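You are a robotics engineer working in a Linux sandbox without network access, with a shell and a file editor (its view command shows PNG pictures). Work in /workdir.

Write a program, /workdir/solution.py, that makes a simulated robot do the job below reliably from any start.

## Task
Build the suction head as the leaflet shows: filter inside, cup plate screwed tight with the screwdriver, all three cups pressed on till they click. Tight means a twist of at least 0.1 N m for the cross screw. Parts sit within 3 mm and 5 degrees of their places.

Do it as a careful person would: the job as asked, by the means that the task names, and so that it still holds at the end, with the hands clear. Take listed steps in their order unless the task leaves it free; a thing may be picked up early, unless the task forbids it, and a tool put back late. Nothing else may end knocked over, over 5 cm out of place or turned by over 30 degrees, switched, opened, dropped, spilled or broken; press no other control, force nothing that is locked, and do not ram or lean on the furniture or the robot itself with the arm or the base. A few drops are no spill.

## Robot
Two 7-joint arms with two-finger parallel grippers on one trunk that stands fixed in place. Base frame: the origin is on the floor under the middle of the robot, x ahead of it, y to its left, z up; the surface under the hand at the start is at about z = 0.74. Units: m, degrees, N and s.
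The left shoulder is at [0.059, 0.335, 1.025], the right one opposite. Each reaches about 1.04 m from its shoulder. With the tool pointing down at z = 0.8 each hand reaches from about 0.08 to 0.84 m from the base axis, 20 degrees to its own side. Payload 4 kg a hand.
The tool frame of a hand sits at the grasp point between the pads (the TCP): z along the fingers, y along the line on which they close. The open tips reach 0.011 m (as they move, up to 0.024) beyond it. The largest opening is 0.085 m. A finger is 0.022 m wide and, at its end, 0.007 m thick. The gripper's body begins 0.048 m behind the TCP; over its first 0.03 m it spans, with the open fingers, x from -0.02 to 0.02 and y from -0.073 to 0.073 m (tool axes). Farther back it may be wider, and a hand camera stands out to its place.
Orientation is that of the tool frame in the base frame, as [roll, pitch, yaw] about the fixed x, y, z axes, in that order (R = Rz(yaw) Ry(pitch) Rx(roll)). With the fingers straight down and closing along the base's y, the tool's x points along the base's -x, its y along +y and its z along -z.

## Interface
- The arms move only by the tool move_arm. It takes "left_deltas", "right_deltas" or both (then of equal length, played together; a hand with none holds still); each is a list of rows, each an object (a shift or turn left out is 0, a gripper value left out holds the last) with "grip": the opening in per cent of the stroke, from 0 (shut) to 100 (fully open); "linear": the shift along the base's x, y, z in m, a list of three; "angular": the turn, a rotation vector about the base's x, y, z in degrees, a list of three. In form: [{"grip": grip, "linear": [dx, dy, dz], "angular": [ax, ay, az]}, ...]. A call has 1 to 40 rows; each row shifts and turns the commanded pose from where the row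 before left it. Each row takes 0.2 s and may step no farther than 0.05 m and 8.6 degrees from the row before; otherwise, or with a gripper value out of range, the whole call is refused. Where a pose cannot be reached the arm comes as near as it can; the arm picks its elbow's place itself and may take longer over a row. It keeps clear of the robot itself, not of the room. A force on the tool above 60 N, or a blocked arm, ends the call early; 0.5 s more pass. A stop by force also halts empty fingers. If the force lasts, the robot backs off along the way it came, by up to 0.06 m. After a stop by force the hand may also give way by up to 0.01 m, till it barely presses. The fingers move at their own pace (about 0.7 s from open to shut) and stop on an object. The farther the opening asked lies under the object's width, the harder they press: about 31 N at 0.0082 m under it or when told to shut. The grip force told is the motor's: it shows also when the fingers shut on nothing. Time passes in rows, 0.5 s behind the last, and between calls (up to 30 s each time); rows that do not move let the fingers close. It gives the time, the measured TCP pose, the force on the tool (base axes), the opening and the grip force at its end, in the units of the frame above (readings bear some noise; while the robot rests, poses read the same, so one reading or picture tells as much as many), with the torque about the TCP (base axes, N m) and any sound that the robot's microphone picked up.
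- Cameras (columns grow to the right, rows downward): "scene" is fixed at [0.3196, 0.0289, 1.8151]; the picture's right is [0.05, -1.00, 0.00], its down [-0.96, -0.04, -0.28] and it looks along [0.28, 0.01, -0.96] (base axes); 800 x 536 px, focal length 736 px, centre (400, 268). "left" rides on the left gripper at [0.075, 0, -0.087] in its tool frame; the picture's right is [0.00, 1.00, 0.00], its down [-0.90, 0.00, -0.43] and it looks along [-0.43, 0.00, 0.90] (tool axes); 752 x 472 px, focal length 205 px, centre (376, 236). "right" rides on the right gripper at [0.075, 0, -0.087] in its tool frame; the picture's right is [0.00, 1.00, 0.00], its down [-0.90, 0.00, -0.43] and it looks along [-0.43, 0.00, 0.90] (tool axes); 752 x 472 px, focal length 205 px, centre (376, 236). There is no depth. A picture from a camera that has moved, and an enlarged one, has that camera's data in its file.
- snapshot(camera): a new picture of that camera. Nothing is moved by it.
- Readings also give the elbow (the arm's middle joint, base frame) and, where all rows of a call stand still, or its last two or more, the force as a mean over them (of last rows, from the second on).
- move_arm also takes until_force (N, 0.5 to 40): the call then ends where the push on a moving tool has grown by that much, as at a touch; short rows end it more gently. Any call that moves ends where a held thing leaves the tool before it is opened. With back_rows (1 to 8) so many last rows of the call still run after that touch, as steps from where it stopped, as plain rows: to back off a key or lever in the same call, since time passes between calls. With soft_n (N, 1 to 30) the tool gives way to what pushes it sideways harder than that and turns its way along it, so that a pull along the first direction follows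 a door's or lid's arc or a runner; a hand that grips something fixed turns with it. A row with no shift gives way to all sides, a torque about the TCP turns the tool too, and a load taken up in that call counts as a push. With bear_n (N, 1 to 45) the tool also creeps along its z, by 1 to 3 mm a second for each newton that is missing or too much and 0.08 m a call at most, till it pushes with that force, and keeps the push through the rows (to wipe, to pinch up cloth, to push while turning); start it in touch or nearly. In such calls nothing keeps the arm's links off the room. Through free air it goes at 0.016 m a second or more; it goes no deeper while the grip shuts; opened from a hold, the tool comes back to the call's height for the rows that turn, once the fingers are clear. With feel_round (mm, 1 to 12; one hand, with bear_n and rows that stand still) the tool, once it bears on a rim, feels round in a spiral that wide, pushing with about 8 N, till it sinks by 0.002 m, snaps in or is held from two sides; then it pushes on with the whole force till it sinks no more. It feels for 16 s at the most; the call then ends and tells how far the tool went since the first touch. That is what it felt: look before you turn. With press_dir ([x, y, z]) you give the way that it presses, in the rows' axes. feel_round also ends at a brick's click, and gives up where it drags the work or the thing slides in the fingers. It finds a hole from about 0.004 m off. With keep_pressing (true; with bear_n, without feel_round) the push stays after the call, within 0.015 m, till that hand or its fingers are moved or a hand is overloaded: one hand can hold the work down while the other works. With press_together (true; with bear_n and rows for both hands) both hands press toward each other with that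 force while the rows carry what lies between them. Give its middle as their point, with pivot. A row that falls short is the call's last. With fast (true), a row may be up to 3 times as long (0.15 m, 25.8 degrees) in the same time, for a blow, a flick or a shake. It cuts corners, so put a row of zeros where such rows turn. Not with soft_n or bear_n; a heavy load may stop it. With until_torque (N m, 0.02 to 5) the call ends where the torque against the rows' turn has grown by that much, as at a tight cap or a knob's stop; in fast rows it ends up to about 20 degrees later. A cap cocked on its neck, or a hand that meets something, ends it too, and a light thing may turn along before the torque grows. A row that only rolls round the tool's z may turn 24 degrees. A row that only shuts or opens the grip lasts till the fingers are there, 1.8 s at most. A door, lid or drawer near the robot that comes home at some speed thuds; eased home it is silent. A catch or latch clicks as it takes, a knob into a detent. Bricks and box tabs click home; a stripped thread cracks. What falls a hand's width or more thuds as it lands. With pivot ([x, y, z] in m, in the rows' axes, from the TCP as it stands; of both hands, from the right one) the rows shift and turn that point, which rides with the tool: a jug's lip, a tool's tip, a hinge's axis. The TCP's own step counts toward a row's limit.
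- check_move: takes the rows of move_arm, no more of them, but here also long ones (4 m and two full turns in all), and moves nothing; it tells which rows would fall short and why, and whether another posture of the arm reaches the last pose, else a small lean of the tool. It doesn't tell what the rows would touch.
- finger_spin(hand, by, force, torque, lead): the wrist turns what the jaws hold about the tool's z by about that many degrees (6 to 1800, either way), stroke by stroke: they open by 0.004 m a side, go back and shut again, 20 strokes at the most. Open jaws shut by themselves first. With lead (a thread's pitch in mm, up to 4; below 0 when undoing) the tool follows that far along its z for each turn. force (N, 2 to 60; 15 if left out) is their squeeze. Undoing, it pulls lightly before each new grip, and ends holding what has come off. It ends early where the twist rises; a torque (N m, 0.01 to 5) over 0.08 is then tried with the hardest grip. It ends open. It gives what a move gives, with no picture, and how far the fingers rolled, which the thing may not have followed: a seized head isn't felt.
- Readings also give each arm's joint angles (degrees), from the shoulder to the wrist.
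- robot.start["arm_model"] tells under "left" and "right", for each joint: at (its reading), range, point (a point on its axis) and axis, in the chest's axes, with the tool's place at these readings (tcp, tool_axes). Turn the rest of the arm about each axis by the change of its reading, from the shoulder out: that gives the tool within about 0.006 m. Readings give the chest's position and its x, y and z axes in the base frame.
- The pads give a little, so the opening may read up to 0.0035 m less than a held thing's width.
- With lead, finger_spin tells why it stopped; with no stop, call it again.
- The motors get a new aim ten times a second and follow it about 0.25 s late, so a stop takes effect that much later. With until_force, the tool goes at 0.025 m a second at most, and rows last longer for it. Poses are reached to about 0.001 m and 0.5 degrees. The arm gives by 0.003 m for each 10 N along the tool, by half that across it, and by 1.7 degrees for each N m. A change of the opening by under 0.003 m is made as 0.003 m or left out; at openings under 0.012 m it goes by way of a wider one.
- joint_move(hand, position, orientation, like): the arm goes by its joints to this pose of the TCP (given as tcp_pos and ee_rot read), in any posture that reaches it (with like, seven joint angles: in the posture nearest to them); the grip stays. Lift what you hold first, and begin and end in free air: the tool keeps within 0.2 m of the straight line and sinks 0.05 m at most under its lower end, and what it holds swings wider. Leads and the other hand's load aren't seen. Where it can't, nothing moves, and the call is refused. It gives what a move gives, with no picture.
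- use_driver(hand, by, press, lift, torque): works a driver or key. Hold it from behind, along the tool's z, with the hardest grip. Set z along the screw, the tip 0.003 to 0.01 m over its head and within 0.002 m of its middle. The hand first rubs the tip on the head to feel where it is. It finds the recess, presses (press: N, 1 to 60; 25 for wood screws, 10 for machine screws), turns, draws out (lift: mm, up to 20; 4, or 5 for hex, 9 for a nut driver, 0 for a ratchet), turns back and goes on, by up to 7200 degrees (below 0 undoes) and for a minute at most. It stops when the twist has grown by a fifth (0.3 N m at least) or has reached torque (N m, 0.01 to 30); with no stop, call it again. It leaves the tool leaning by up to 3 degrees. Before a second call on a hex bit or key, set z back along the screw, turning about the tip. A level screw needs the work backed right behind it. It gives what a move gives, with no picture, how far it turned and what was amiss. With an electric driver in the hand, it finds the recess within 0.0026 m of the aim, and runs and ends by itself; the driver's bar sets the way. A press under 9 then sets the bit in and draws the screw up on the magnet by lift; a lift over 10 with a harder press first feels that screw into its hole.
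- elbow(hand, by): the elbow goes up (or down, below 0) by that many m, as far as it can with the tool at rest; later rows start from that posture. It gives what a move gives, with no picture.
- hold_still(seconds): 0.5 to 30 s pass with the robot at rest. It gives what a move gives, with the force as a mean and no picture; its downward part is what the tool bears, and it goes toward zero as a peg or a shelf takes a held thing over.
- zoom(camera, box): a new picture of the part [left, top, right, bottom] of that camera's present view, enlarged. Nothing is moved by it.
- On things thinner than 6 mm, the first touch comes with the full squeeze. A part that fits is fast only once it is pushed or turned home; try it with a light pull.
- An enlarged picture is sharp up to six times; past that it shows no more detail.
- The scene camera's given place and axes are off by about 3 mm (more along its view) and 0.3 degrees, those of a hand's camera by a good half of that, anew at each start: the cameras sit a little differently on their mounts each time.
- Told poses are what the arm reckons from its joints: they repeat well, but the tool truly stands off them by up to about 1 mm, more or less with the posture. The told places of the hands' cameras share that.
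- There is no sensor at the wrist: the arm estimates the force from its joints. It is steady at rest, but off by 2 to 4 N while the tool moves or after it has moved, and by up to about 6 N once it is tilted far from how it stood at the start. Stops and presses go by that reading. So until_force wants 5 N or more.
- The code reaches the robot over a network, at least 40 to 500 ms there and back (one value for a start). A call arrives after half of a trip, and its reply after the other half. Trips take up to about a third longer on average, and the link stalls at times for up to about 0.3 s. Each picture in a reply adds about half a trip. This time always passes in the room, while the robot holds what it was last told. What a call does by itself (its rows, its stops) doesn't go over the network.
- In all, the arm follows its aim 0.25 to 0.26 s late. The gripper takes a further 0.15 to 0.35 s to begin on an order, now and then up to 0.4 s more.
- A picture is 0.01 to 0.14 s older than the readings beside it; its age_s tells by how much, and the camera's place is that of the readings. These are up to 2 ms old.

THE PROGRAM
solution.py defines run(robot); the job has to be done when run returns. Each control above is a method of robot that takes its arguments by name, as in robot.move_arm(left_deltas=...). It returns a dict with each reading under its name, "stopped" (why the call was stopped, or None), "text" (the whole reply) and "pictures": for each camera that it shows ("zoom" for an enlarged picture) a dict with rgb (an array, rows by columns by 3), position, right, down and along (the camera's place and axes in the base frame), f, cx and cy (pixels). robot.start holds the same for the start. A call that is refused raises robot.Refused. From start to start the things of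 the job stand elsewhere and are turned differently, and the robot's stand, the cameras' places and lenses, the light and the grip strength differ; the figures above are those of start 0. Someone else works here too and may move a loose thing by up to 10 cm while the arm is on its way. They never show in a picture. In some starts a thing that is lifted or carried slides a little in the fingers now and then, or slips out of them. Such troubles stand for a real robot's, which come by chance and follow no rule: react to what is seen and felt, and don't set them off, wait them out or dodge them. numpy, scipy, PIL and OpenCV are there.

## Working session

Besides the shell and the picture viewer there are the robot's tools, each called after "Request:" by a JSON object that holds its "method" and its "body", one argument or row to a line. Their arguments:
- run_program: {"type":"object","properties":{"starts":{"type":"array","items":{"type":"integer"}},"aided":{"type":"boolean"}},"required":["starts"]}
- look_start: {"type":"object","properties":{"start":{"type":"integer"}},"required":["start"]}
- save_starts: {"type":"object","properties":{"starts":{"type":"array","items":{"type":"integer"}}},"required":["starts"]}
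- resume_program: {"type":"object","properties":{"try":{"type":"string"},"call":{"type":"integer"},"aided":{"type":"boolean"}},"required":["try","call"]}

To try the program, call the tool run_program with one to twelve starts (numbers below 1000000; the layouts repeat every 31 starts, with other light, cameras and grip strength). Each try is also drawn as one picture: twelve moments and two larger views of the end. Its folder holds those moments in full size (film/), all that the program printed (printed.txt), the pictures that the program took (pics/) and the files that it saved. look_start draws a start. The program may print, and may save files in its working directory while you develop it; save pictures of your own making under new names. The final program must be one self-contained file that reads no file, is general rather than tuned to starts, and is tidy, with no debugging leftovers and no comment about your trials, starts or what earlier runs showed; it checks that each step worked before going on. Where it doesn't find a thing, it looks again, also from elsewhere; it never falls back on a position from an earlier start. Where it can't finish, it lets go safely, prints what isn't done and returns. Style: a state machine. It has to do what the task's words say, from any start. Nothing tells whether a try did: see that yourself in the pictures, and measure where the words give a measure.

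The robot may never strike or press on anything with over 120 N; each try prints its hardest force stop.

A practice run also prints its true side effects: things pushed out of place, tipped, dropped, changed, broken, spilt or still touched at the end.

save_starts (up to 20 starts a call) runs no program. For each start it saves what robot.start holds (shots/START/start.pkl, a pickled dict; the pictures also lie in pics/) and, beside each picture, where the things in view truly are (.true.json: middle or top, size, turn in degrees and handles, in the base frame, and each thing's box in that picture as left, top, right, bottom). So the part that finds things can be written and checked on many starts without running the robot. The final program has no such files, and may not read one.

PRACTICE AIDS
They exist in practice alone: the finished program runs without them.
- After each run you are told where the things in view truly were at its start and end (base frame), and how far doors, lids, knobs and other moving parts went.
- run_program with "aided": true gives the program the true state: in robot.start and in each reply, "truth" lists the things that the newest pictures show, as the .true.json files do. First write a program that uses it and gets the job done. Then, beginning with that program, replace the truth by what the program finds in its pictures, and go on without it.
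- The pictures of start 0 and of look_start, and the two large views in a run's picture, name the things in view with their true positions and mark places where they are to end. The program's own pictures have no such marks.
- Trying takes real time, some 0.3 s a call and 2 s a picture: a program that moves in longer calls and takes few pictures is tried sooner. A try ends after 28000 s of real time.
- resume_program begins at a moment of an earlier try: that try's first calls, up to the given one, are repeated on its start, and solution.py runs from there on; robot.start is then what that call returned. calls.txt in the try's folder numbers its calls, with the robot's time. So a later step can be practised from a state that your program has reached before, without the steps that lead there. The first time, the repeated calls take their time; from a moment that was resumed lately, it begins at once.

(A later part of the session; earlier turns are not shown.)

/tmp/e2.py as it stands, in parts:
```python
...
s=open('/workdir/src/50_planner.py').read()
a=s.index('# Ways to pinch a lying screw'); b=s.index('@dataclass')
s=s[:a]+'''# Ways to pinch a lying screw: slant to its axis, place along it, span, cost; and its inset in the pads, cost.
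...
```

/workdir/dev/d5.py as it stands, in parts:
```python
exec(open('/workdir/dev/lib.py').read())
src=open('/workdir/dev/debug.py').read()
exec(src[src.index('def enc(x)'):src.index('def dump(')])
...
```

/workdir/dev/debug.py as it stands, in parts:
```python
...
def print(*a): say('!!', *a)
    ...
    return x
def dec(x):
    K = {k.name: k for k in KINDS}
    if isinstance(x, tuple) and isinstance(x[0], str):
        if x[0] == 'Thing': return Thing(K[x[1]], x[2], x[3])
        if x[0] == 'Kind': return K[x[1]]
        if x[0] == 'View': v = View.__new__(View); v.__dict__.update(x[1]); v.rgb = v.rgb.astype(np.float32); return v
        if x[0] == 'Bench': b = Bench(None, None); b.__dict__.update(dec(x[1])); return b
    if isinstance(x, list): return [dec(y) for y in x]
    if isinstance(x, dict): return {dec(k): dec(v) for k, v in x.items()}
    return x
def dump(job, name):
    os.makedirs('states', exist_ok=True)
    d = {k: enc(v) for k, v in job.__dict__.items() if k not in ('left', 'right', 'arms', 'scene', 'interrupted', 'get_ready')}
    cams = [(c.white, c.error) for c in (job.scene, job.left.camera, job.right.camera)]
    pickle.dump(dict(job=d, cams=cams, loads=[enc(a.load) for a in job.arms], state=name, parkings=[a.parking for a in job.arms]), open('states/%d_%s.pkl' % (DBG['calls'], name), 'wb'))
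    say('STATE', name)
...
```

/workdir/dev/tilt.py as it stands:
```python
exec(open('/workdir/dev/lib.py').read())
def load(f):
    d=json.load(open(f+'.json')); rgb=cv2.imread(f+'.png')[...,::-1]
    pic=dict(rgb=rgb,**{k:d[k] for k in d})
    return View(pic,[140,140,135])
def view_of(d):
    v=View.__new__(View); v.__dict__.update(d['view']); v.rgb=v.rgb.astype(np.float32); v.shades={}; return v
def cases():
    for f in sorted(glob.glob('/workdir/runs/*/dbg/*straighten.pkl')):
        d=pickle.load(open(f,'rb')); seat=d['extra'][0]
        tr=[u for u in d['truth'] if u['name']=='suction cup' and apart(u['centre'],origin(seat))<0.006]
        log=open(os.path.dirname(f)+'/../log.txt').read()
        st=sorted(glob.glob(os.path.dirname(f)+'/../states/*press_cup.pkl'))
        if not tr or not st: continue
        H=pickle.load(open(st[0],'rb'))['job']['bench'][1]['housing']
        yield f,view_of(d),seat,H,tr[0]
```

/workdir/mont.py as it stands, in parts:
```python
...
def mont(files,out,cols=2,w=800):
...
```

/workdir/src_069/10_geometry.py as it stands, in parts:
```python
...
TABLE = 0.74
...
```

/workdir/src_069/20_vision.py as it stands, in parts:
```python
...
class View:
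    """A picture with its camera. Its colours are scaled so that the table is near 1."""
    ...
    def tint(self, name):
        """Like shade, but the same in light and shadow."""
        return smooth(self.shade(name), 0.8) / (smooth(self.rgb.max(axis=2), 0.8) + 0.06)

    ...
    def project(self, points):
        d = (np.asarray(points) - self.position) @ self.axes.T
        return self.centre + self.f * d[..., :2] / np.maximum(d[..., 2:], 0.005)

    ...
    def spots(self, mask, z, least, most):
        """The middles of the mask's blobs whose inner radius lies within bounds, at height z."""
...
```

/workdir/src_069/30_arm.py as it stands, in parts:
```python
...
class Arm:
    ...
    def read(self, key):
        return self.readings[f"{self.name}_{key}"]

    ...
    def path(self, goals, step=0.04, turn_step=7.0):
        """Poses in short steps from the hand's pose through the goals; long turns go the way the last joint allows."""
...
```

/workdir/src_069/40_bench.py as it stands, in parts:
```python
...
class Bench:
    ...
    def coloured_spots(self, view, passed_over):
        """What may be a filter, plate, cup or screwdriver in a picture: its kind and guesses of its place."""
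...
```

```bash
cd /workdir; export OMP_NUM_THREADS=1 OPENBLAS_NUM_THREADS=1; ls runs/069_start58/pics | grep png | tr '\n' ' '; cat > dev/drv.py <<'EOF'
exec(open('/workdir/dev/tilt.py').read())
src=open('/workdir/dev/debug.py').read()
exec(src[src.index('def dec(x)'):src.index('def dump(job')])
def state(run,name):
    d=pickle.load(open('/workdir/runs/%s/states/%s.pkl'%(run,name),'rb')); return dec(d['job']),d['cams']
def loadw(f,cam):
    d=json.load(open(f+'.json')); rgb=cv2.imread(f+'.png')[...,::-1]
    return View(dict(rgb=rgb,**d),cam[0],cam[1] if 'scene' in f else 0.0)
EOF
cat > /tmp/a.py <<'EOF'
exec(open('/workdir/dev/drv.py').read())
job,cams=state('069_start58','680_return_driver'); b=job['bench']
v=loadw('/workdir/runs/069_start58/pics/738_scene',cams[0])
m=v.tint('green')>0.4
print(v.spots(m,TABLE+0.017,0.003,0.03))
print(b.coloured_spots(v,[]))
c=v.project([0.54,0.1,0.8]).astype(int)
sl=np.s_[c[1]-90:c[1]+90,c[0]-120:c[0]+120]
im=np.clip(v.rgb*160,0,255).astype(np.uint8)[...,::-1][sl]
mont([im,cv2.cvtColor((m*255).astype(np.uint8)[sl],8)],'/workdir/v/a.png',2,720)
EOF
python3 /tmp/a.py
```

```text
000_left.png 000_right.png 000_scene.png 001_left.png 002_right.png 003_scene.png 009_zoom.png 012_zoom.png 016_zoom.png 021_scene.png 023_scene.png 029_zoom.png 032_zoom.png 036_zoom.png 041_scene.png 042_zoom.png 043_scene.png 044_zoom.png 050_zoom.png 055_zoom.png 060_zoom.png 065_scene.png 066_zoom.png 067_zoom.png 068_zoom.png 069_zoom.png 070_zoom.png 071_zoom.png 072_zoom.png 073_zoom.png 074_zoom.png 076_zoom.png 077_zoom.png 078_zoom.png 079_zoom.png 080_zoom.png 081_zoom.png 082_zoom.png 083_zoom.png 084_zoom.png 086_zoom.png 094_zoom.png 1001_left.png 1008_right.png 1015_left.png 1022_right.png 1029_left.png 1037_right.png 1041_scene.png 1046_left.png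 1053_right.png 1060_left.png 1067_right.png 1074_left.png 1081_right.png 1088_left.png 1089_zoom.png 1095_zoom.png 1102_right.png 1103_zoom.png 1111_zoom.png 1115_zoom.png 1119_zoom.png 1126_scene.png 1127_zoom.png 1133_zoom.png 1137_zoom.png 1141_zoom.png 1145_left.png 1152_right.png 1159_left.png 1166_right.png 1173_left.png 117_zoom.png 1180_right.png 1188_left.png 1189_zoom.png 1194_zoom.png 1201_right.png 1202_zoom.png 1210_zoom.png 1214_zoom.png 1218_zoom.png 1225_scene.png 1230_left.png 1237_right.png 1244_left.png 1251_right.png 1258_left.png 1265_right.png 1272_left.png 1279_right.png 1280_zoom.png 1288_zoom.png 1293_zoom.png 1297_zoom.png 1304_scene.png 1309_left.png 130_zoom.png 1316_right.png 1323_left.png 1330_right.png 1337_left.png 1344_right.png 1351_left.png 1352_zoom.png 1357_zoom.png 135_scene.png 1364_right.png 1365_zoom.png 136_scene.png 1374_zoom.png 1378_zoom.png 1382_zoom.png 1389_scene.png 1394_left.png 1401_right.png 1408_left.png 1415_right.png 1422_left.png 1429_right.png 1436_left.png 143_zoom.png 1443_right.png 1447_scene.png 1452_left.png 1459_right.png 1466_left.png 1473_right.png 1480_left.png 1487_right.png 1494_left.png 1501_right.png 1502_zoom.png 1510_zoom.png 1514_zoom.png 1518_zoom.png 1526_scene.png 1531_left.png 1538_right.png 1545_left.png 1552_right.png 1559_left.png 1566_right.png 1573_left.png 1580_right.png 1581_zoom.png 1589_zoom.png 1593_zoom.png 1597_zoom.png 1605_scene.png 1610_left.png 1617_right.png 1624_left.png 1631_right.png 1638_left.png 1645_right.png 1652_left.png 1659_right.png 165_zoom.png 1660_zoom.png 1668_zoom.png 1672_zoom.png 1676_zoom.png 1683_scene.png 1688_left.png 1695_right.png 1702_left.png 1709_right.png 1716_left.png 1723_right.png 1730_left.png 1737_right.png 1738_zoom.png 1746_zoom.png 1750_zoom.png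 1754_zoom.png 1758_scene.png 1763_zoom.png 1769_scene.png 1774_left.png 1781_right.png 1788_left.png 1795_right.png 1802_left.png 1809_right.png 180_zoom.png 1816_left.png 1823_right.png 1824_zoom.png 1832_zoom.png 1836_zoom.png 1840_zoom.png 1847_scene.png 1852_left.png 1859_right.png 185_zoom.png 1866_left.png 186_zoom.png 1873_right.png 1880_left.png 1887_right.png 1894_left.png 1895_zoom.png 1900_zoom.png 1904_zoom.png 1908_scene.png 190_scene.png 1914_zoom.png 1921_scene.png 1926_left.png 1933_right.png 1940_left.png 1947_right.png 1954_left.png 1961_right.png 1968_left.png 1969_zoom.png 196_zoom.png 1974_zoom.png 1978_zoom.png 1982_scene.png 1983_scene.png 1984_scene.png 1985_scene.png 1986_scene.png 1987_zoom.png 1993_zoom.png 1997_zoom.png 2001_zoom.png 2005_scene.png 2006_scene.png 2007_scene.png 2008_scene.png 2009_scene.png 2014_left.png 2021_right.png 2028_left.png 2035_right.png 2042_left.png 2049_right.png 2056_left.png 2063_right.png 2064_zoom.png 2072_zoom.png 2076_zoom.png 2080_zoom.png 2087_scene.png 2092_left.png 2099_right.png 2106_left.png 2113_right.png 2120_left.png 2127_right.png 2134_left.png 2141_right.png 2142_zoom.png 2150_zoom.png 2154_zoom.png 2158_zoom.png 2165_scene.png 2170_left.png 2177_right.png 2184_left.png 2191_right.png 2198_left.png 2205_right.png 2212_left.png 2219_right.png 2220_zoom.png 2228_zoom.png 2232_zoom.png 2236_zoom.png 2243_scene.png 2248_left.png 2255_right.png 2262_left.png 2269_right.png 226_scene.png 2276_left.png 227_zoom.png 2283_right.png 228_zoom.png 2290_left.png 2297_right.png 2298_zoom.png 229_zoom.png 2306_zoom.png 230_zoom.png 2310_zoom.png 2314_zoom.png 231_zoom.png 2321_scene.png 2326_left.png 232_zoom.png 2333_right.png 233_zoom.png 2340_left.png 2347_right.png 234_zoom.png 2354_left.png 235_zoom.png 2361_right.png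 2368_left.png 236_zoom.png 2375_right.png 2376_zoom.png 2384_zoom.png 2388_zoom.png 2392_zoom.png 2399_scene.png 2404_left.png 2411_right.png 2418_left.png 2425_right.png 2432_left.png 2439_right.png 243_zoom.png 2446_left.png 2453_right.png 2454_zoom.png 2462_zoom.png 2466_zoom.png 2471_zoom.png 2475_scene.png 2481_zoom.png 2488_scene.png 2493_left.png 2500_right.png 2507_left.png 2514_right.png 2521_left.png 2528_right.png 2535_left.png 2542_right.png 2543_zoom.png 2551_zoom.png 2555_zoom.png 2559_zoom.png 267_zoom.png 282_zoom.png 283_zoom.png 287_scene.png 291_zoom.png 321_scene.png 322_zoom.png 323_zoom.png 324_zoom.png 325_zoom.png 326_zoom.png 327_zoom.png 328_zoom.png 329_zoom.png 330_zoom.png 331_zoom.png 336_zoom.png 360_zoom.png 374_zoom.png 375_zoom.png 380_scene.png 385_zoom.png 409_zoom.png 428_zoom.png 432_zoom.png 439_zoom.png 456_zoom.png 473_zoom.png 490_zoom.png 507_zoom.png 524_zoom.png 540_zoom.png 558_zoom.png 576_zoom.png 580_zoom.png 586_zoom.png 603_zoom.png 619_zoom.png 636_zoom.png 652_zoom.png 667_zoom.png 684_zoom.png 702_zoom.png 719_zoom.png 737_scene.png 738_scene.png 743_left.png 750_right.png 757_left.png 764_right.png 771_left.png 779_right.png 786_left.png 787_zoom.png 792_zoom.png 799_right.png 800_zoom.png 808_zoom.png 812_zoom.png 816_zoom.png 824_scene.png 829_left.png 836_right.png 843_left.png 850_right.png 857_left.png 865_right.png 872_left.png 879_right.png 880_zoom.png 888_zoom.png 892_zoom.png 896_zoom.png 903_scene.png 908_left.png 915_right.png 922_left.png 929_right.png 936_left.png 943_right.png 951_left.png 958_right.png 959_zoom.png 967_zoom.png 971_zoom.png 975_zoom.png 982_scene.png 987_left.png 994_right.png [array([0.5935, 0.0925, 0.757 ]), array([0.5483, 0.0528, 0.757 ]), array([0.5716, 0.1404, 0.757 ]), array([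 0.825 , -1.1836,  0.757 ]), array([0.6684, 0.191 , 0.757 ]), array([0.5756, 0.1343, 0.757 ])]
[(Kind(name='cup', count=3, looks=[('blue', [array([[ 0.0094,  0.    ,  0.    ],
       [ 0.0092,  0.0018,  0.    ],
       [ 0.0087,  0.0036,  0.    ],
       [ 0.0078,  0.0052,  0.    ],
       [ 0.0066,  0.0066,  0.    ],
       [ 0.0052,  0.0078,  0.    ],
       [ 0.0036,  0.0087,  0.    ],
       [ 0.0018,  0.0092,  0.    ],
       [ 0.    ,  0.0094,  0.    ],
       [-0.0018,  0.0092,  0.    ],
       [-0.0036,  0.0087,  0.    ],
       [-0.0052,  0.0078,  0.    ],
       [-0.0066,  0.0066,  0.    ],
       [-0.0078,  0.0052,  0.    ],
       [-0.0087,  0.0036,  0.    ],
       [-0.0092,  0.0018,  0.    ],
       [-0.0094,  0.    ,  0.    ],
       [-0.0092, -0.0018,  0.    ],
       [-0.0087, -0.0036,  0.    ],
       [-0.0078, -0.0052,  0.    ],
       [-0.0066, -0.0066,  0.    ],
       [-0.0052, -0.0078,  0.    ],
       [-0.0036, -0.0087,  0.    ],
       [-0.0018, -0.0092,  0.    ],
       [-0.    , -0.0094,  0.    ],
       [ 0.0018, -0.0092,  0.    ],
       [ 0.0036, -0.0087,  0.    ],
       [ 0.0052, -0.0078,  0.    ],
       [ 0.0066, -0.0066,  0.    ],
       [ 0.0078, -0.0052,  0.    ],
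       [ 0.0087, -0.0036,  0.    ],
       [ 0.0092, -0.0018,  0.    ],
       [ 0.0094,  0.    ,  0.012 ],
       [ 0.0092,  0.0018,  0.012 ],
       [ 0.0087,  0.0036,  0.012 ],
       [ 0.0078,  0.0052,  0.012 ],
       [ 0.0066,  0.0066,  0.012 ],
       [ 0.0052,  0.0078,  0.012 ],
       [ 0.0036,  0.0087,  0.012 ],
       [ 0.0018,  0.0092,  0.012 ],
       [ 0.    ,  0.0094,  0.012 ],
       [-0.0018,  0.0092,  0.012 ],
       [-0.0036,  0.0087,  0.012 ],
       [-0.0052,  0.0078,  0.012 ],
       [-0.0066,  0.0066,  0.012 ],
       [-0.0078,  0.0052,  0.012 ],
       [-0.0087,  0.0036,  0.012 ],
       [-0.0092,  0.0018,  0.012 ],
       [-0.0094,  0.    ,  0.012 ],
       [-0.0092, -0.0018,  0.012 ],
       [-0.0087, -0.0036,  0.012 ],
       [-0.0078, -0.0052,  0.012 ],
       [-0.0066, -0.0066,  0.012 ],
       [-0.0052, -0.0078,  0.012 ],
       [-0.0036, -0.0087,  0.012 ],
       [-0.0018, -0.0092,  0.012 ],
       [-0.    , -0.0094,  0.012 ],
       [ 0.0018, -0.0092,  0.012 ],
       [ 0.0036, -0.0087,  0.012 ],
       [ 0.0052, -0.0078,  0.012 ],
       [ 0.0066, -0.0066,  0.012 ],
       [ 0.0078, -0.0052,  0.012 ],
       [ 0.0087, -0.0036,  0.012 ],
       [ 0.0092, -0.0018,  0.012 ]]), array([[ 0.0094,  0.    ,  0.012 ],
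       [ 0.0092,  0.0018,  0.012 ],
       [ 0.0087,  0.0036,  0.012 ],
       [ 0.0078,  0.0052,  0.012 ],
       [ 0.0066,  0.0066,  0.012 ],
       [ 0.0052,  0.0078,  0.012 ],
       [ 0.0036,  0.0087,  0.012 ],
       [ 0.0018,  0.0092,  0.012 ],
       [ 0.    ,  0.0094,  0.012 ],
       [-0.0018,  0.0092,  0.012 ],
       [-0.0036,  0.0087,  0.012 ],
       [-0.0052,  0.0078,  0.012 ],
       [-0.0066,  0.0066,  0.012 ],
       [-0.0078,  0.0052,  0.012 ],
       [-0.0087,  0.0036,  0.012 ],
       [-0.0092,  0.0018,  0.012 ],
       [-0.0094,  0.    ,  0.012 ],
       [-0.0092, -0.0018,  0.012 ],
       [-0.0087, -0.0036,  0.012 ],
       [-0.0078, -0.0052,  0.012 ],
       [-0.0066, -0.0066,  0.012 ],
       [-0.0052, -0.0078,  0.012 ],
       [-0.0036, -0.0087,  0.012 ],
       [-0.0018, -0.0092,  0.012 ],
       [-0.    , -0.0094,  0.012 ],
       [ 0.0018, -0.0092,  0.012 ],
       [ 0.0036, -0.0087,  0.012 ],
       [ 0.0052, -0.0078,  0.012 ],
       [ 0.0066, -0.0066,  0.012 ],
       [ 0.0078, -0.0052,  0.012 ],
       [ 0.0087, -0.0036,  0.012 ],
       [ 0.0092, -0.0018,  0.012 ],
       [ 0.0162,  0.    ,  0.0162],
       [ 0.0159,  0.0032,  0.0162],
       [ 0.015 ,  0.0062,  0.0162],
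       [ 0.0135,  0.009 ,  0.0162],
       [ 0.0115,  0.0115,  0.0162],
       [ 0.009 ,  0.0135,  0.0162],
       [ 0.0062,  0.015 ,  0.0162],
       [ 0.0032,  0.0159,  0.0162],
       [ 0.    ,  0.0162,  0.0162],
       [-0.0032,  0.0159,  0.0162],
       [-0.0062,  0.015 ,  0.0162],
       [-0.009 ,  0.0135,  0.0162],
       [-0.0115,  0.0115,  0.0162],
       [-0.0135,  0.009 ,  0.0162],
       [-0.015 ,  0.0062,  0.0162],
       [-0.0159,  0.0032,  0.0162],
       [-0.0162,  0.    ,  0.0162],
       [-0.0159, -0.0032,  0.0162],
       [-0.015 , -0.0062,  0.0162],
       [-0.0135, -0.009 ,  0.0162],
       [-0.0115, -0.0115,  0.0162],
       [-0.009 , -0.0135,  0.0162],
       [-0.0062, -0.015 ,  0.0162],
       [-0.0032, -0.0159,  0.0162],
       [-0.    , -0.0162,  0.0162],
       [ 0.0032, -0.0159,  0.0162],
       [ 0.0062, -0.015 ,  0.0162],
       [ 0.009 , -0.0135,  0.0162],
       [ 0.0115, -0.0115,  0.0162],
       [ 0.0135, -0.009 ,  0.0162],
       [ 0.015 , -0.0062,  0.0162],
       [ 0.0159, -0.0032,  0.0162]]), array([[ 0.0162,  0.    ,  0.0162],
       [ 0.0159,  0.0032,  0.0162],
       [ 0.015 ,  0.0062,  0.0162],
       [ 0.0135,  0.009 ,  0.0162],
       [ 0.0115,  0.0115,  0.0162],
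       [ 0.009 ,  0.0135,  0.0162],
       [ 0.0062,  0.015 ,  0.0162],
       [ 0.0032,  0.0159,  0.0162],
       [ 0.    ,  0.0162,  0.0162],
       [-0.0032,  0.0159,  0.0162],
       [-0.0062,  0.015 ,  0.0162],
       [-0.009 ,  0.0135,  0.0162],
       [-0.0115,  0.0115,  0.0162],
       [-0.0135,  0.009 ,  0.0162],
       [-0.015 ,  0.0062,  0.0162],
       [-0.0159,  0.0032,  0.0162],
       [-0.0162,  0.    ,  0.0162],
       [-0.0159, -0.0032,  0.0162],
       [-0.015 , -0.0062,  0.0162],
       [-0.0135, -0.009 ,  0.0162],
       [-0.0115, -0.0115,  0.0162],
       [-0.009 , -0.0135,  0.0162],
       [-0.0062, -0.015 ,  0.0162],
       [-0.0032, -0.0159,  0.0162],
       [-0.    , -0.0162,  0.0162],
       [ 0.0032, -0.0159,  0.0162],
       [ 0.0062, -0.015 ,  0.0162],
       [ 0.009 , -0.0135,  0.0162],
       [ 0.0115, -0.0115,  0.0162],
       [ 0.0135, -0.009 ,  0.0162],
       [ 0.015 , -0.0062,  0.0162],
       [ 0.0159, -0.0032,  0.0162],
       [ 0.0162,  0.    ,  0.0178],
       [ 0.0159,  0.0032,  0.0178],
       [ 0.015 ,  0.0062,  0.0178],
       [ 0.0135,  0.009 ,  0.0178],
       [ 0.0115,  0.0115,  0.0178],
       [ 0.009 ,  0.0135,  0.0178],
       [ 0.0062,  0.015 ,  0.0178],
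       [ 0.0032,  0.0159,  0.0178],
       [ 0.    ,  0.0162,  0.0178],
       [-0.0032,  0.0159,  0.0178],
       [-0.0062,  0.015 ,  0.0178],
       [-0.009 ,  0.0135,  0.0178],
       [-0.0115,  0.0115,  0.0178],
       [-0.0135,  0.009 ,  0.0178],
       [-0.015 ,  0.0062,  0.0178],
       [-0.0159,  0.0032,  0.0178],
       [-0.0162,  0.    ,  0.0178],
       [-0.0159, -0.0032,  0.0178],
       [-0.015 , -0.0062,  0.0178],
       [-0.0135, -0.009 ,  0.0178],
       [-0.0115, -0.0115,  0.0178],
       [-0.009 , -0.0135,  0.0178],
       [-0.0062, -0.015 ,  0.0178],
       [-0.0032, -0.0159,  0.0178],
       [-0.    , -0.0162,  0.0178],
       [ 0.0032, -0.0159,  0.0178],
       [ 0.0062, -0.015 ,  0.0178],
       [ 0.009 , -0.0135,  0.0178],
       [ 0.0115, -0.0115,  0.0178],
       [ 0.0135, -0.009 ,  0.0178],
       [ 0.015 , -0.0062,  0.0178],
       [ 0.0159, -0.0032,  0.0178]]), array([[ 0.0162,  0.    ,  0.0178],
       [ 0.0159,  0.0032,  0.0178],
       [ 0.015 ,  0.0062,  0.0178],
       [ 0.0135,  0.009 ,  0.0178],
       [ 0.0115,  0.0115,  0.0178],
       [ 0.009 ,  0.0135,  0.0178],
       [ 0.0062,  0.015 ,  0.0178],
       [ 0.0032,  0.0159,  0.0178],
       [ 0.    ,  0.0162,  0.0178],
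       [-0.0032,  0.0159,  0.0178],
       [-0.0062,  0.015 ,  0.0178],
       [-0.009 ,  0.0135,  0.0178],
       [-0.0115,  0.0115,  0.0178],
       [-0.0135,  0.009 ,  0.0178],
       [-0.015 ,  0.0062,  0.0178],
       [-0.0159,  0.0032,  0.0178],
       [-0.0162,  0.    ,  0.0178],
       [-0.0159, -0.0032,  0.0178],
       [-0.015 , -0.0062,  0.0178],
       [-0.0135, -0.009 ,  0.0178],
       [-0.0115, -0.0115,  0.0178],
       [-0.009 , -0.0135,  0.0178],
       [-0.0062, -0.015 ,  0.0178],
       [-0.0032, -0.0159,  0.0178],
       [-0.    , -0.0162,  0.0178],
       [ 0.0032, -0.0159,  0.0178],
       [ 0.0062, -0.015 ,  0.0178],
       [ 0.009 , -0.0135,  0.0178],
       [ 0.0115, -0.0115,  0.0178],
       [ 0.0135, -0.009 ,  0.0178],
       [ 0.015 , -0.0062,  0.0178],
       [ 0.0159, -0.0032,  0.0178],
       [ 0.0128,  0.    ,  0.0213],
       [ 0.0126,  0.0025,  0.0213],
       [ 0.0118,  0.0049,  0.0213],
       [ 0.0106,  0.0071,  0.0213],
       [ 0.0091,  0.0091,  0.0213],
       [ 0.0071,  0.0106,  0.0213],
       [ 0.0049,  0.0118,  0.0213],
       [ 0.0025,  0.0126,  0.0213],
       [ 0.    ,  0.0128,  0.0213],
       [-0.0025,  0.0126,  0.0213],
       [-0.0049,  0.0118,  0.0213],
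       [-0.0071,  0.0106,  0.0213],
       [-0.0091,  0.0091,  0.0213],
       [-0.0106,  0.0071,  0.0213],
       [-0.0118,  0.0049,  0.0213],
       [-0.0126,  0.0025,  0.0213],
       [-0.0128,  0.    ,  0.0213],
       [-0.0126, -0.0025,  0.0213],
       [-0.0118, -0.0049,  0.0213],
       [-0.0106, -0.0071,  0.0213],
< truncated lines 243-1298 >
...115,  0.0178],
       [ 0.009 ,  0.0135,  0.0178],
       [ 0.0062,  0.015 ,  0.0178],
       [ 0.0032,  0.0159,  0.0178],
       [ 0.    ,  0.0162,  0.0178],
       [-0.0032,  0.0159,  0.0178],
       [-0.0062,  0.015 ,  0.0178],
       [-0.009 ,  0.0135,  0.0178],
       [-0.0115,  0.0115,  0.0178],
       [-0.0135,  0.009 ,  0.0178],
       [-0.015 ,  0.0062,  0.0178],
       [-0.0159,  0.0032,  0.0178],
       [-0.0162,  0.    ,  0.0178],
       [-0.0159, -0.0032,  0.0178],
       [-0.015 , -0.0062,  0.0178],
       [-0.0135, -0.009 ,  0.0178],
       [-0.0115, -0.0115,  0.0178],
       [-0.009 , -0.0135,  0.0178],
       [-0.0062, -0.015 ,  0.0178],
       [-0.0032, -0.0159,  0.0178],
       [-0.    , -0.0162,  0.0178],
       [ 0.0032, -0.0159,  0.0178],
       [ 0.0062, -0.015 ,  0.0178],
       [ 0.009 , -0.0135,  0.0178],
       [ 0.0115, -0.0115,  0.0178],
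       [ 0.0135, -0.009 ,  0.0178],
       [ 0.015 , -0.0062,  0.0178],
       [ 0.0159, -0.0032,  0.0178]]), array([[ 0.0162,  0.    ,  0.0178],
       [ 0.0159,  0.0032,  0.0178],
       [ 0.015 ,  0.0062,  0.0178],
       [ 0.0135,  0.009 ,  0.0178],
       [ 0.0115,  0.0115,  0.0178],
       [ 0.009 ,  0.0135,  0.0178],
       [ 0.0062,  0.015 ,  0.0178],
       [ 0.0032,  0.0159,  0.0178],
       [ 0.    ,  0.0162,  0.0178],
       [-0.0032,  0.0159,  0.0178],
       [-0.0062,  0.015 ,  0.0178],
       [-0.009 ,  0.0135,  0.0178],
       [-0.0115,  0.0115,  0.0178],
       [-0.0135,  0.009 ,  0.0178],
       [-0.015 ,  0.0062,  0.0178],
       [-0.0159,  0.0032,  0.0178],
       [-0.0162,  0.    ,  0.0178],
       [-0.0159, -0.0032,  0.0178],
       [-0.015 , -0.0062,  0.0178],
       [-0.0135, -0.009 ,  0.0178],
       [-0.0115, -0.0115,  0.0178],
       [-0.009 , -0.0135,  0.0178],
       [-0.0062, -0.015 ,  0.0178],
       [-0.0032, -0.0159,  0.0178],
       [-0.    , -0.0162,  0.0178],
       [ 0.0032, -0.0159,  0.0178],
       [ 0.0062, -0.015 ,  0.0178],
       [ 0.009 , -0.0135,  0.0178],
       [ 0.0115, -0.0115,  0.0178],
       [ 0.0135, -0.009 ,  0.0178],
       [ 0.015 , -0.0062,  0.0178],
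       [ 0.0159, -0.0032,  0.0178],
       [ 0.0128,  0.    ,  0.0213],
       [ 0.0126,  0.0025,  0.0213],
       [ 0.0118,  0.0049,  0.0213],
       [ 0.0106,  0.0071,  0.0213],
       [ 0.0091,  0.0091,  0.0213],
       [ 0.0071,  0.0106,  0.0213],
       [ 0.0049,  0.0118,  0.0213],
       [ 0.0025,  0.0126,  0.0213],
       [ 0.    ,  0.0128,  0.0213],
       [-0.0025,  0.0126,  0.0213],
       [-0.0049,  0.0118,  0.0213],
       [-0.0071,  0.0106,  0.0213],
       [-0.0091,  0.0091,  0.0213],
       [-0.0106,  0.0071,  0.0213],
       [-0.0118,  0.0049,  0.0213],
       [-0.0126,  0.0025,  0.0213],
       [-0.0128,  0.    ,  0.0213],
       [-0.0126, -0.0025,  0.0213],
       [-0.0118, -0.0049,  0.0213],
       [-0.0106, -0.0071,  0.0213],
       [-0.0091, -0.0091,  0.0213],
       [-0.0071, -0.0106,  0.0213],
       [-0.0049, -0.0118,  0.0213],
       [-0.0025, -0.0126,  0.0213],
       [-0.    , -0.0128,  0.0213],
       [ 0.0025, -0.0126,  0.0213],
       [ 0.0049, -0.0118,  0.0213],
       [ 0.0071, -0.0106,  0.0213],
       [ 0.0091, -0.0091,  0.0213],
       [ 0.0106, -0.0071,  0.0213],
       [ 0.0118, -0.0049,  0.0213],
       [ 0.0126, -0.0025,  0.0213]]), array([[ 0.0128,  0.    ,  0.0213],
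       [ 0.0126,  0.0025,  0.0213],
       [ 0.0118,  0.0049,  0.0213],
       [ 0.0106,  0.0071,  0.0213],
       [ 0.0091,  0.0091,  0.0213],
       [ 0.0071,  0.0106,  0.0213],
       [ 0.0049,  0.0118,  0.0213],
       [ 0.0025,  0.0126,  0.0213],
       [ 0.    ,  0.0128,  0.0213],
       [-0.0025,  0.0126,  0.0213],
       [-0.0049,  0.0118,  0.0213],
       [-0.0071,  0.0106,  0.0213],
       [-0.0091,  0.0091,  0.0213],
       [-0.0106,  0.0071,  0.0213],
       [-0.0118,  0.0049,  0.0213],
       [-0.0126,  0.0025,  0.0213],
       [-0.0128,  0.    ,  0.0213],
       [-0.0126, -0.0025,  0.0213],
       [-0.0118, -0.0049,  0.0213],
       [-0.0106, -0.0071,  0.0213],
       [-0.0091, -0.0091,  0.0213],
       [-0.0071, -0.0106,  0.0213],
       [-0.0049, -0.0118,  0.0213],
       [-0.0025, -0.0126,  0.0213],
       [-0.    , -0.0128,  0.0213],
       [ 0.0025, -0.0126,  0.0213],
       [ 0.0049, -0.0118,  0.0213],
       [ 0.0071, -0.0106,  0.0213],
       [ 0.0091, -0.0091,  0.0213],
       [ 0.0106, -0.0071,  0.0213],
       [ 0.0118, -0.0049,  0.0213],
       [ 0.0126, -0.0025,  0.0213],
       [ 0.0173,  0.    ,  0.0253],
       [ 0.017 ,  0.0034,  0.0253],
       [ 0.016 ,  0.0066,  0.0253],
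       [ 0.0144,  0.0096,  0.0253],
       [ 0.0122,  0.0122,  0.0253],
       [ 0.0096,  0.0144,  0.0253],
       [ 0.0066,  0.016 ,  0.0253],
       [ 0.0034,  0.017 ,  0.0253],
       [ 0.    ,  0.0173,  0.0253],
       [-0.0034,  0.017 ,  0.0253],
       [-0.0066,  0.016 ,  0.0253],
       [-0.0096,  0.0144,  0.0253],
       [-0.0122,  0.0122,  0.0253],
       [-0.0144,  0.0096,  0.0253],
       [-0.016 ,  0.0066,  0.0253],
       [-0.017 ,  0.0034,  0.0253],
       [-0.0173,  0.    ,  0.0253],
       [-0.017 , -0.0034,  0.0253],
       [-0.016 , -0.0066,  0.0253],
       [-0.0144, -0.0096,  0.0253],
       [-0.0122, -0.0122,  0.0253],
       [-0.0096, -0.0144,  0.0253],
       [-0.0066, -0.016 ,  0.0253],
       [-0.0034, -0.017 ,  0.0253],
       [-0.    , -0.0173,  0.0253],
       [ 0.0034, -0.017 ,  0.0253],
       [ 0.0066, -0.016 ,  0.0253],
       [ 0.0096, -0.0144,  0.0253],
       [ 0.0122, -0.0122,  0.0253],
       [ 0.0144, -0.0096,  0.0253],
       [ 0.016 , -0.0066,  0.0253],
       [ 0.017 , -0.0034,  0.0253]]), array([[ 0.0173,  0.    ,  0.0253],
       [ 0.017 ,  0.0034,  0.0253],
       [ 0.016 ,  0.0066,  0.0253],
       [ 0.0144,  0.0096,  0.0253],
       [ 0.0122,  0.0122,  0.0253],
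       [ 0.0096,  0.0144,  0.0253],
       [ 0.0066,  0.016 ,  0.0253],
       [ 0.0034,  0.017 ,  0.0253],
       [ 0.    ,  0.0173,  0.0253],
       [-0.0034,  0.017 ,  0.0253],
       [-0.0066,  0.016 ,  0.0253],
       [-0.0096,  0.0144,  0.0253],
       [-0.0122,  0.0122,  0.0253],
       [-0.0144,  0.0096,  0.0253],
       [-0.016 ,  0.0066,  0.0253],
       [-0.017 ,  0.0034,  0.0253],
       [-0.0173,  0.    ,  0.0253],
       [-0.017 , -0.0034,  0.0253],
       [-0.016 , -0.0066,  0.0253],
       [-0.0144, -0.0096,  0.0253],
       [-0.0122, -0.0122,  0.0253],
       [-0.0096, -0.0144,  0.0253],
       [-0.0066, -0.016 ,  0.0253],
       [-0.0034, -0.017 ,  0.0253],
       [-0.    , -0.0173,  0.0253],
       [ 0.0034, -0.017 ,  0.0253],
       [ 0.0066, -0.016 ,  0.0253],
       [ 0.0096, -0.0144,  0.0253],
       [ 0.0122, -0.0122,  0.0253],
       [ 0.0144, -0.0096,  0.0253],
       [ 0.016 , -0.0066,  0.0253],
       [ 0.017 , -0.0034,  0.0253],
       [ 0.0173,  0.    ,  0.0269],
       [ 0.017 ,  0.0034,  0.0269],
       [ 0.016 ,  0.0066,  0.0269],
       [ 0.0144,  0.0096,  0.0269],
       [ 0.0122,  0.0122,  0.0269],
       [ 0.0096,  0.0144,  0.0269],
       [ 0.0066,  0.016 ,  0.0269],
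       [ 0.0034,  0.017 ,  0.0269],
       [ 0.    ,  0.0173,  0.0269],
       [-0.0034,  0.017 ,  0.0269],
       [-0.0066,  0.016 ,  0.0269],
       [-0.0096,  0.0144,  0.0269],
       [-0.0122,  0.0122,  0.0269],
       [-0.0144,  0.0096,  0.0269],
       [-0.016 ,  0.0066,  0.0269],
       [-0.017 ,  0.0034,  0.0269],
       [-0.0173,  0.    ,  0.0269],
       [-0.017 , -0.0034,  0.0269],
       [-0.016 , -0.0066,  0.0269],
       [-0.0144, -0.0096,  0.0269],
       [-0.0122, -0.0122,  0.0269],
       [-0.0096, -0.0144,  0.0269],
       [-0.0066, -0.016 ,  0.0269],
       [-0.0034, -0.017 ,  0.0269],
       [-0.    , -0.0173,  0.0269],
       [ 0.0034, -0.017 ,  0.0269],
       [ 0.0066, -0.016 ,  0.0269],
       [ 0.0096, -0.0144,  0.0269],
       [ 0.0122, -0.0122,  0.0269],
       [ 0.0144, -0.0096,  0.0269],
       [ 0.016 , -0.0066,  0.0269],
       [ 0.017 , -0.0034,  0.0269]]), array([[ 0.0173,  0.    ,  0.0269],
       [ 0.017 ,  0.0034,  0.0269],
       [ 0.016 ,  0.0066,  0.0269],
       [ 0.0144,  0.0096,  0.0269],
       [ 0.0122,  0.0122,  0.0269],
       [ 0.0096,  0.0144,  0.0269],
       [ 0.0066,  0.016 ,  0.0269],
       [ 0.0034,  0.017 ,  0.0269],
       [ 0.    ,  0.0173,  0.0269],
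       [-0.0034,  0.017 ,  0.0269],
       [-0.0066,  0.016 ,  0.0269],
       [-0.0096,  0.0144,  0.0269],
       [-0.0122,  0.0122,  0.0269],
       [-0.0144,  0.0096,  0.0269],
       [-0.016 ,  0.0066,  0.0269],
       [-0.017 ,  0.0034,  0.0269],
       [-0.0173,  0.    ,  0.0269],
       [-0.017 , -0.0034,  0.0269],
       [-0.016 , -0.0066,  0.0269],
       [-0.0144, -0.0096,  0.0269],
       [-0.0122, -0.0122,  0.0269],
       [-0.0096, -0.0144,  0.0269],
       [-0.0066, -0.016 ,  0.0269],
       [-0.0034, -0.017 ,  0.0269],
       [-0.    , -0.0173,  0.0269],
       [ 0.0034, -0.017 ,  0.0269],
       [ 0.0066, -0.016 ,  0.0269],
       [ 0.0096, -0.0144,  0.0269],
       [ 0.0122, -0.0122,  0.0269],
       [ 0.0144, -0.0096,  0.0269],
       [ 0.016 , -0.0066,  0.0269],
       [ 0.017 , -0.0034,  0.0269],
       [ 0.0144,  0.    ,  0.0294],
       [ 0.0141,  0.0028,  0.0294],
       [ 0.0133,  0.0055,  0.0294],
       [ 0.012 ,  0.008 ,  0.0294],
       [ 0.0102,  0.0102,  0.0294],
       [ 0.008 ,  0.012 ,  0.0294],
       [ 0.0055,  0.0133,  0.0294],
       [ 0.0028,  0.0141,  0.0294],
       [ 0.    ,  0.0144,  0.0294],
       [-0.0028,  0.0141,  0.0294],
       [-0.0055,  0.0133,  0.0294],
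       [-0.008 ,  0.012 ,  0.0294],
       [-0.0102,  0.0102,  0.0294],
       [-0.012 ,  0.008 ,  0.0294],
       [-0.0133,  0.0055,  0.0294],
       [-0.0141,  0.0028,  0.0294],
       [-0.0144,  0.    ,  0.0294],
       [-0.0141, -0.0028,  0.0294],
       [-0.0133, -0.0055,  0.0294],
       [-0.012 , -0.008 ,  0.0294],
       [-0.0102, -0.0102,  0.0294],
       [-0.008 , -0.012 ,  0.0294],
       [-0.0055, -0.0133,  0.0294],
       [-0.0028, -0.0141,  0.0294],
       [-0.    , -0.0144,  0.0294],
       [ 0.0028, -0.0141,  0.0294],
       [ 0.0055, -0.0133,  0.0294],
       [ 0.008 , -0.012 ,  0.0294],
       [ 0.0102, -0.0102,  0.0294],
       [ 0.012 , -0.008 ,  0.0294],
       [ 0.0133, -0.0055,  0.0294],
       [ 0.0141, -0.0028,  0.0294]]), array([[ 0.0144,  0.    ,  0.0294],
       [ 0.0141,  0.0028,  0.0294],
       [ 0.0133,  0.0055,  0.0294],
       [ 0.012 ,  0.008 ,  0.0294],
       [ 0.0102,  0.0102,  0.0294],
       [ 0.008 ,  0.012 ,  0.0294],
       [ 0.0055,  0.0133,  0.0294],
       [ 0.0028,  0.0141,  0.0294],
       [ 0.    ,  0.0144,  0.0294],
       [-0.0028,  0.0141,  0.0294],
       [-0.0055,  0.0133,  0.0294],
       [-0.008 ,  0.012 ,  0.0294],
       [-0.0102,  0.0102,  0.0294],
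       [-0.012 ,  0.008 ,  0.0294],
       [-0.0133,  0.0055,  0.0294],
       [-0.0141,  0.0028,  0.0294],
       [-0.0144,  0.    ,  0.0294],
       [-0.0141, -0.0028,  0.0294],
       [-0.0133, -0.0055,  0.0294],
       [-0.012 , -0.008 ,  0.0294],
       [-0.0102, -0.0102,  0.0294],
       [-0.008 , -0.012 ,  0.0294],
       [-0.0055, -0.0133,  0.0294],
       [-0.0028, -0.0141,  0.0294],
       [-0.    , -0.0144,  0.0294],
       [ 0.0028, -0.0141,  0.0294],
       [ 0.0055, -0.0133,  0.0294],
       [ 0.008 , -0.012 ,  0.0294],
       [ 0.0102, -0.0102,  0.0294],
       [ 0.012 , -0.008 ,  0.0294],
       [ 0.0133, -0.0055,  0.0294],
       [ 0.0141, -0.0028,  0.0294],
       [ 0.0197,  0.    ,  0.035 ],
       [ 0.0193,  0.0038,  0.035 ],
       [ 0.0182,  0.0075,  0.035 ],
       [ 0.0164,  0.0109,  0.035 ],
       [ 0.0139,  0.0139,  0.035 ],
       [ 0.0109,  0.0164,  0.035 ],
       [ 0.0075,  0.0182,  0.035 ],
       [ 0.0038,  0.0193,  0.035 ],
       [ 0.    ,  0.0197,  0.035 ],
       [-0.0038,  0.0193,  0.035 ],
       [-0.0075,  0.0182,  0.035 ],
       [-0.0109,  0.0164,  0.035 ],
       [-0.0139,  0.0139,  0.035 ],
       [-0.0164,  0.0109,  0.035 ],
       [-0.0182,  0.0075,  0.035 ],
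       [-0.0193,  0.0038,  0.035 ],
       [-0.0197,  0.    ,  0.035 ],
       [-0.0193, -0.0038,  0.035 ],
       [-0.0182, -0.0075,  0.035 ],
       [-0.0164, -0.0109,  0.035 ],
       [-0.0139, -0.0139,  0.035 ],
       [-0.0109, -0.0164,  0.035 ],
       [-0.0075, -0.0182,  0.035 ],
       [-0.0038, -0.0193,  0.035 ],
       [-0.    , -0.0197,  0.035 ],
       [ 0.0038, -0.0193,  0.035 ],
       [ 0.0075, -0.0182,  0.035 ],
       [ 0.0109, -0.0164,  0.035 ],
       [ 0.0139, -0.0139,  0.035 ],
       [ 0.0164, -0.0109,  0.035 ],
       [ 0.0182, -0.0075,  0.035 ],
       [ 0.0193, -0.0038,  0.035 ]]), array([[ 0.0197,  0.    ,  0.035 ],
       [ 0.0193,  0.0038,  0.035 ],
       [ 0.0182,  0.0075,  0.035 ],
       [ 0.0164,  0.0109,  0.035 ],
       [ 0.0139,  0.0139,  0.035 ],
       [ 0.0109,  0.0164,  0.035 ],
       [ 0.0075,  0.0182,  0.035 ],
       [ 0.0038,  0.0193,  0.035 ],
       [ 0.    ,  0.0197,  0.035 ],
       [-0.0038,  0.0193,  0.035 ],
       [-0.0075,  0.0182,  0.035 ],
       [-0.0109,  0.0164,  0.035 ],
       [-0.0139,  0.0139,  0.035 ],
       [-0.0164,  0.0109,  0.035 ],
       [-0.0182,  0.0075,  0.035 ],
       [-0.0193,  0.0038,  0.035 ],
       [-0.0197,  0.    ,  0.035 ],
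       [-0.0193, -0.0038,  0.035 ],
       [-0.0182, -0.0075,  0.035 ],
       [-0.0164, -0.0109,  0.035 ],
       [-0.0139, -0.0139,  0.035 ],
       [-0.0109, -0.0164,  0.035 ],
       [-0.0075, -0.0182,  0.035 ],
       [-0.0038, -0.0193,  0.035 ],
       [-0.    , -0.0197,  0.035 ],
       [ 0.0038, -0.0193,  0.035 ],
       [ 0.0075, -0.0182,  0.035 ],
       [ 0.0109, -0.0164,  0.035 ],
       [ 0.0139, -0.0139,  0.035 ],
       [ 0.0164, -0.0109,  0.035 ],
       [ 0.0182, -0.0075,  0.035 ],
       [ 0.0193, -0.0038,  0.035 ],
       [ 0.0197,  0.    ,  0.036 ],
       [ 0.0193,  0.0038,  0.036 ],
       [ 0.0182,  0.0075,  0.036 ],
       [ 0.0164,  0.0109,  0.036 ],
       [ 0.0139,  0.0139,  0.036 ],
       [ 0.0109,  0.0164,  0.036 ],
       [ 0.0075,  0.0182,  0.036 ],
       [ 0.0038,  0.0193,  0.036 ],
       [ 0.    ,  0.0197,  0.036 ],
       [-0.0038,  0.0193,  0.036 ],
       [-0.0075,  0.0182,  0.036 ],
       [-0.0109,  0.0164,  0.036 ],
       [-0.0139,  0.0139,  0.036 ],
       [-0.0164,  0.0109,  0.036 ],
       [-0.0182,  0.0075,  0.036 ],
       [-0.0193,  0.0038,  0.036 ],
       [-0.0197,  0.    ,  0.036 ],
       [-0.0193, -0.0038,  0.036 ],
       [-0.0182, -0.0075,  0.036 ],
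       [-0.0164, -0.0109,  0.036 ],
       [-0.0139, -0.0139,  0.036 ],
       [-0.0109, -0.0164,  0.036 ],
       [-0.0075, -0.0182,  0.036 ],
       [-0.0038, -0.0193,  0.036 ],
       [-0.    , -0.0197,  0.036 ],
       [ 0.0038, -0.0193,  0.036 ],
       [ 0.0075, -0.0182,  0.036 ],
       [ 0.0109, -0.0164,  0.036 ],
       [ 0.0139, -0.0139,  0.036 ],
       [ 0.0164, -0.0109,  0.036 ],
       [ 0.0182, -0.0075,  0.036 ],
       [ 0.0193, -0.0038,  0.036 ]])])], length=0.036, width=0.039, grip_at=0.031, grip_depth=0.014, slope=16, lying_height=0.0168, more_solids=[]), [(array([ 0.7167, -0.1628,  0.74  ]), None)])]
```

View /workdir/v/a.png

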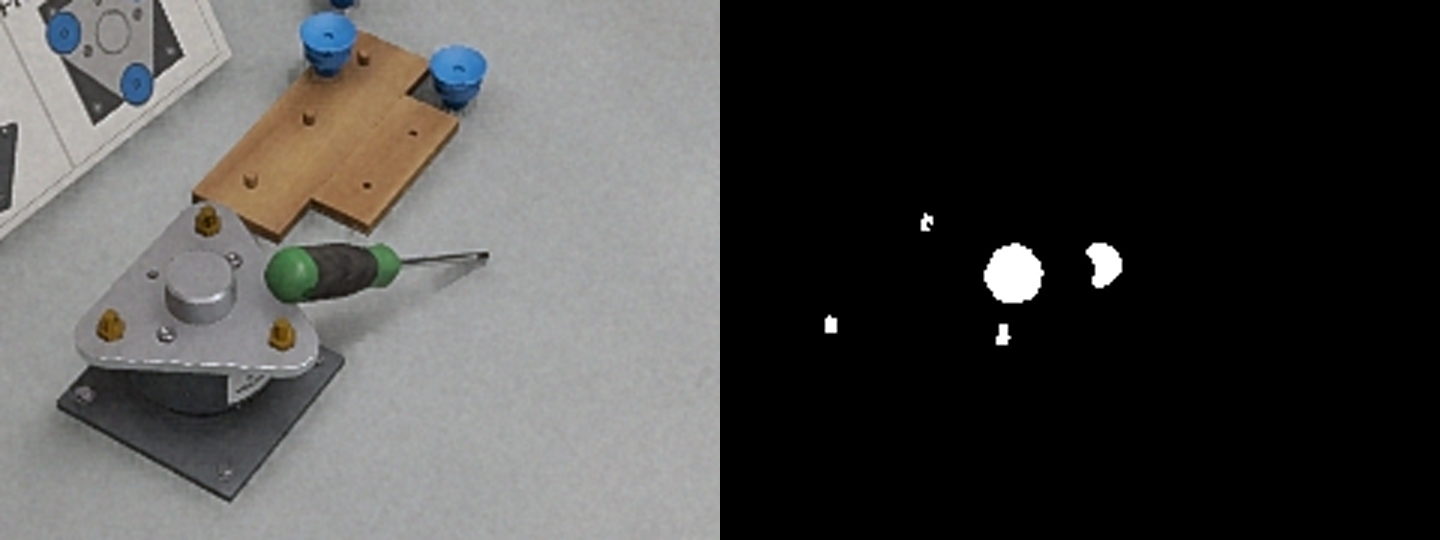

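```bash
cd /workdir; export OMP_NUM_THREADS=1 OPENBLAS_NUM_THREADS=1; cat > /tmp/a.py <<'EOF'
exec(open('/workdir/dev/drv.py').read())
fs=[]
for f in sorted(glob.glob('/workdir/runs/069_start58/dbg/*lean_screwdriver.pkl')):
    d=pickle.load(open(f,'rb'))
    if any(k in d['tag'] for k in ('q0.76','q0.69')): fs.append(f)
print([os.path.basename(f) for f in fs], [u for u in d['truth'] if 'driver' in u['name']])
mont([cv2.imread(f[:-3]+'jpg') for f in fs],'/workdir/v/a.png',2,700)
EOF
python3 /tmp/a.py | cut -c1-1500
```

```text
['160_lean_screwdriver.pkl', '161_lean_screwdriver.pkl', '164_lean_screwdriver.pkl', '165_lean_screwdriver.pkl'] [{'name': 'cross screwdriver', 'centre': [0.54, 0.078, 0.793], 'size': [0.204, 0.034, 0.031], 'yaw': -104.0, 'tilt': 76, 'foot_top_z': [0.725, 0.86], 'handles': [[0.551, 0.126, 0.82]]}]
```

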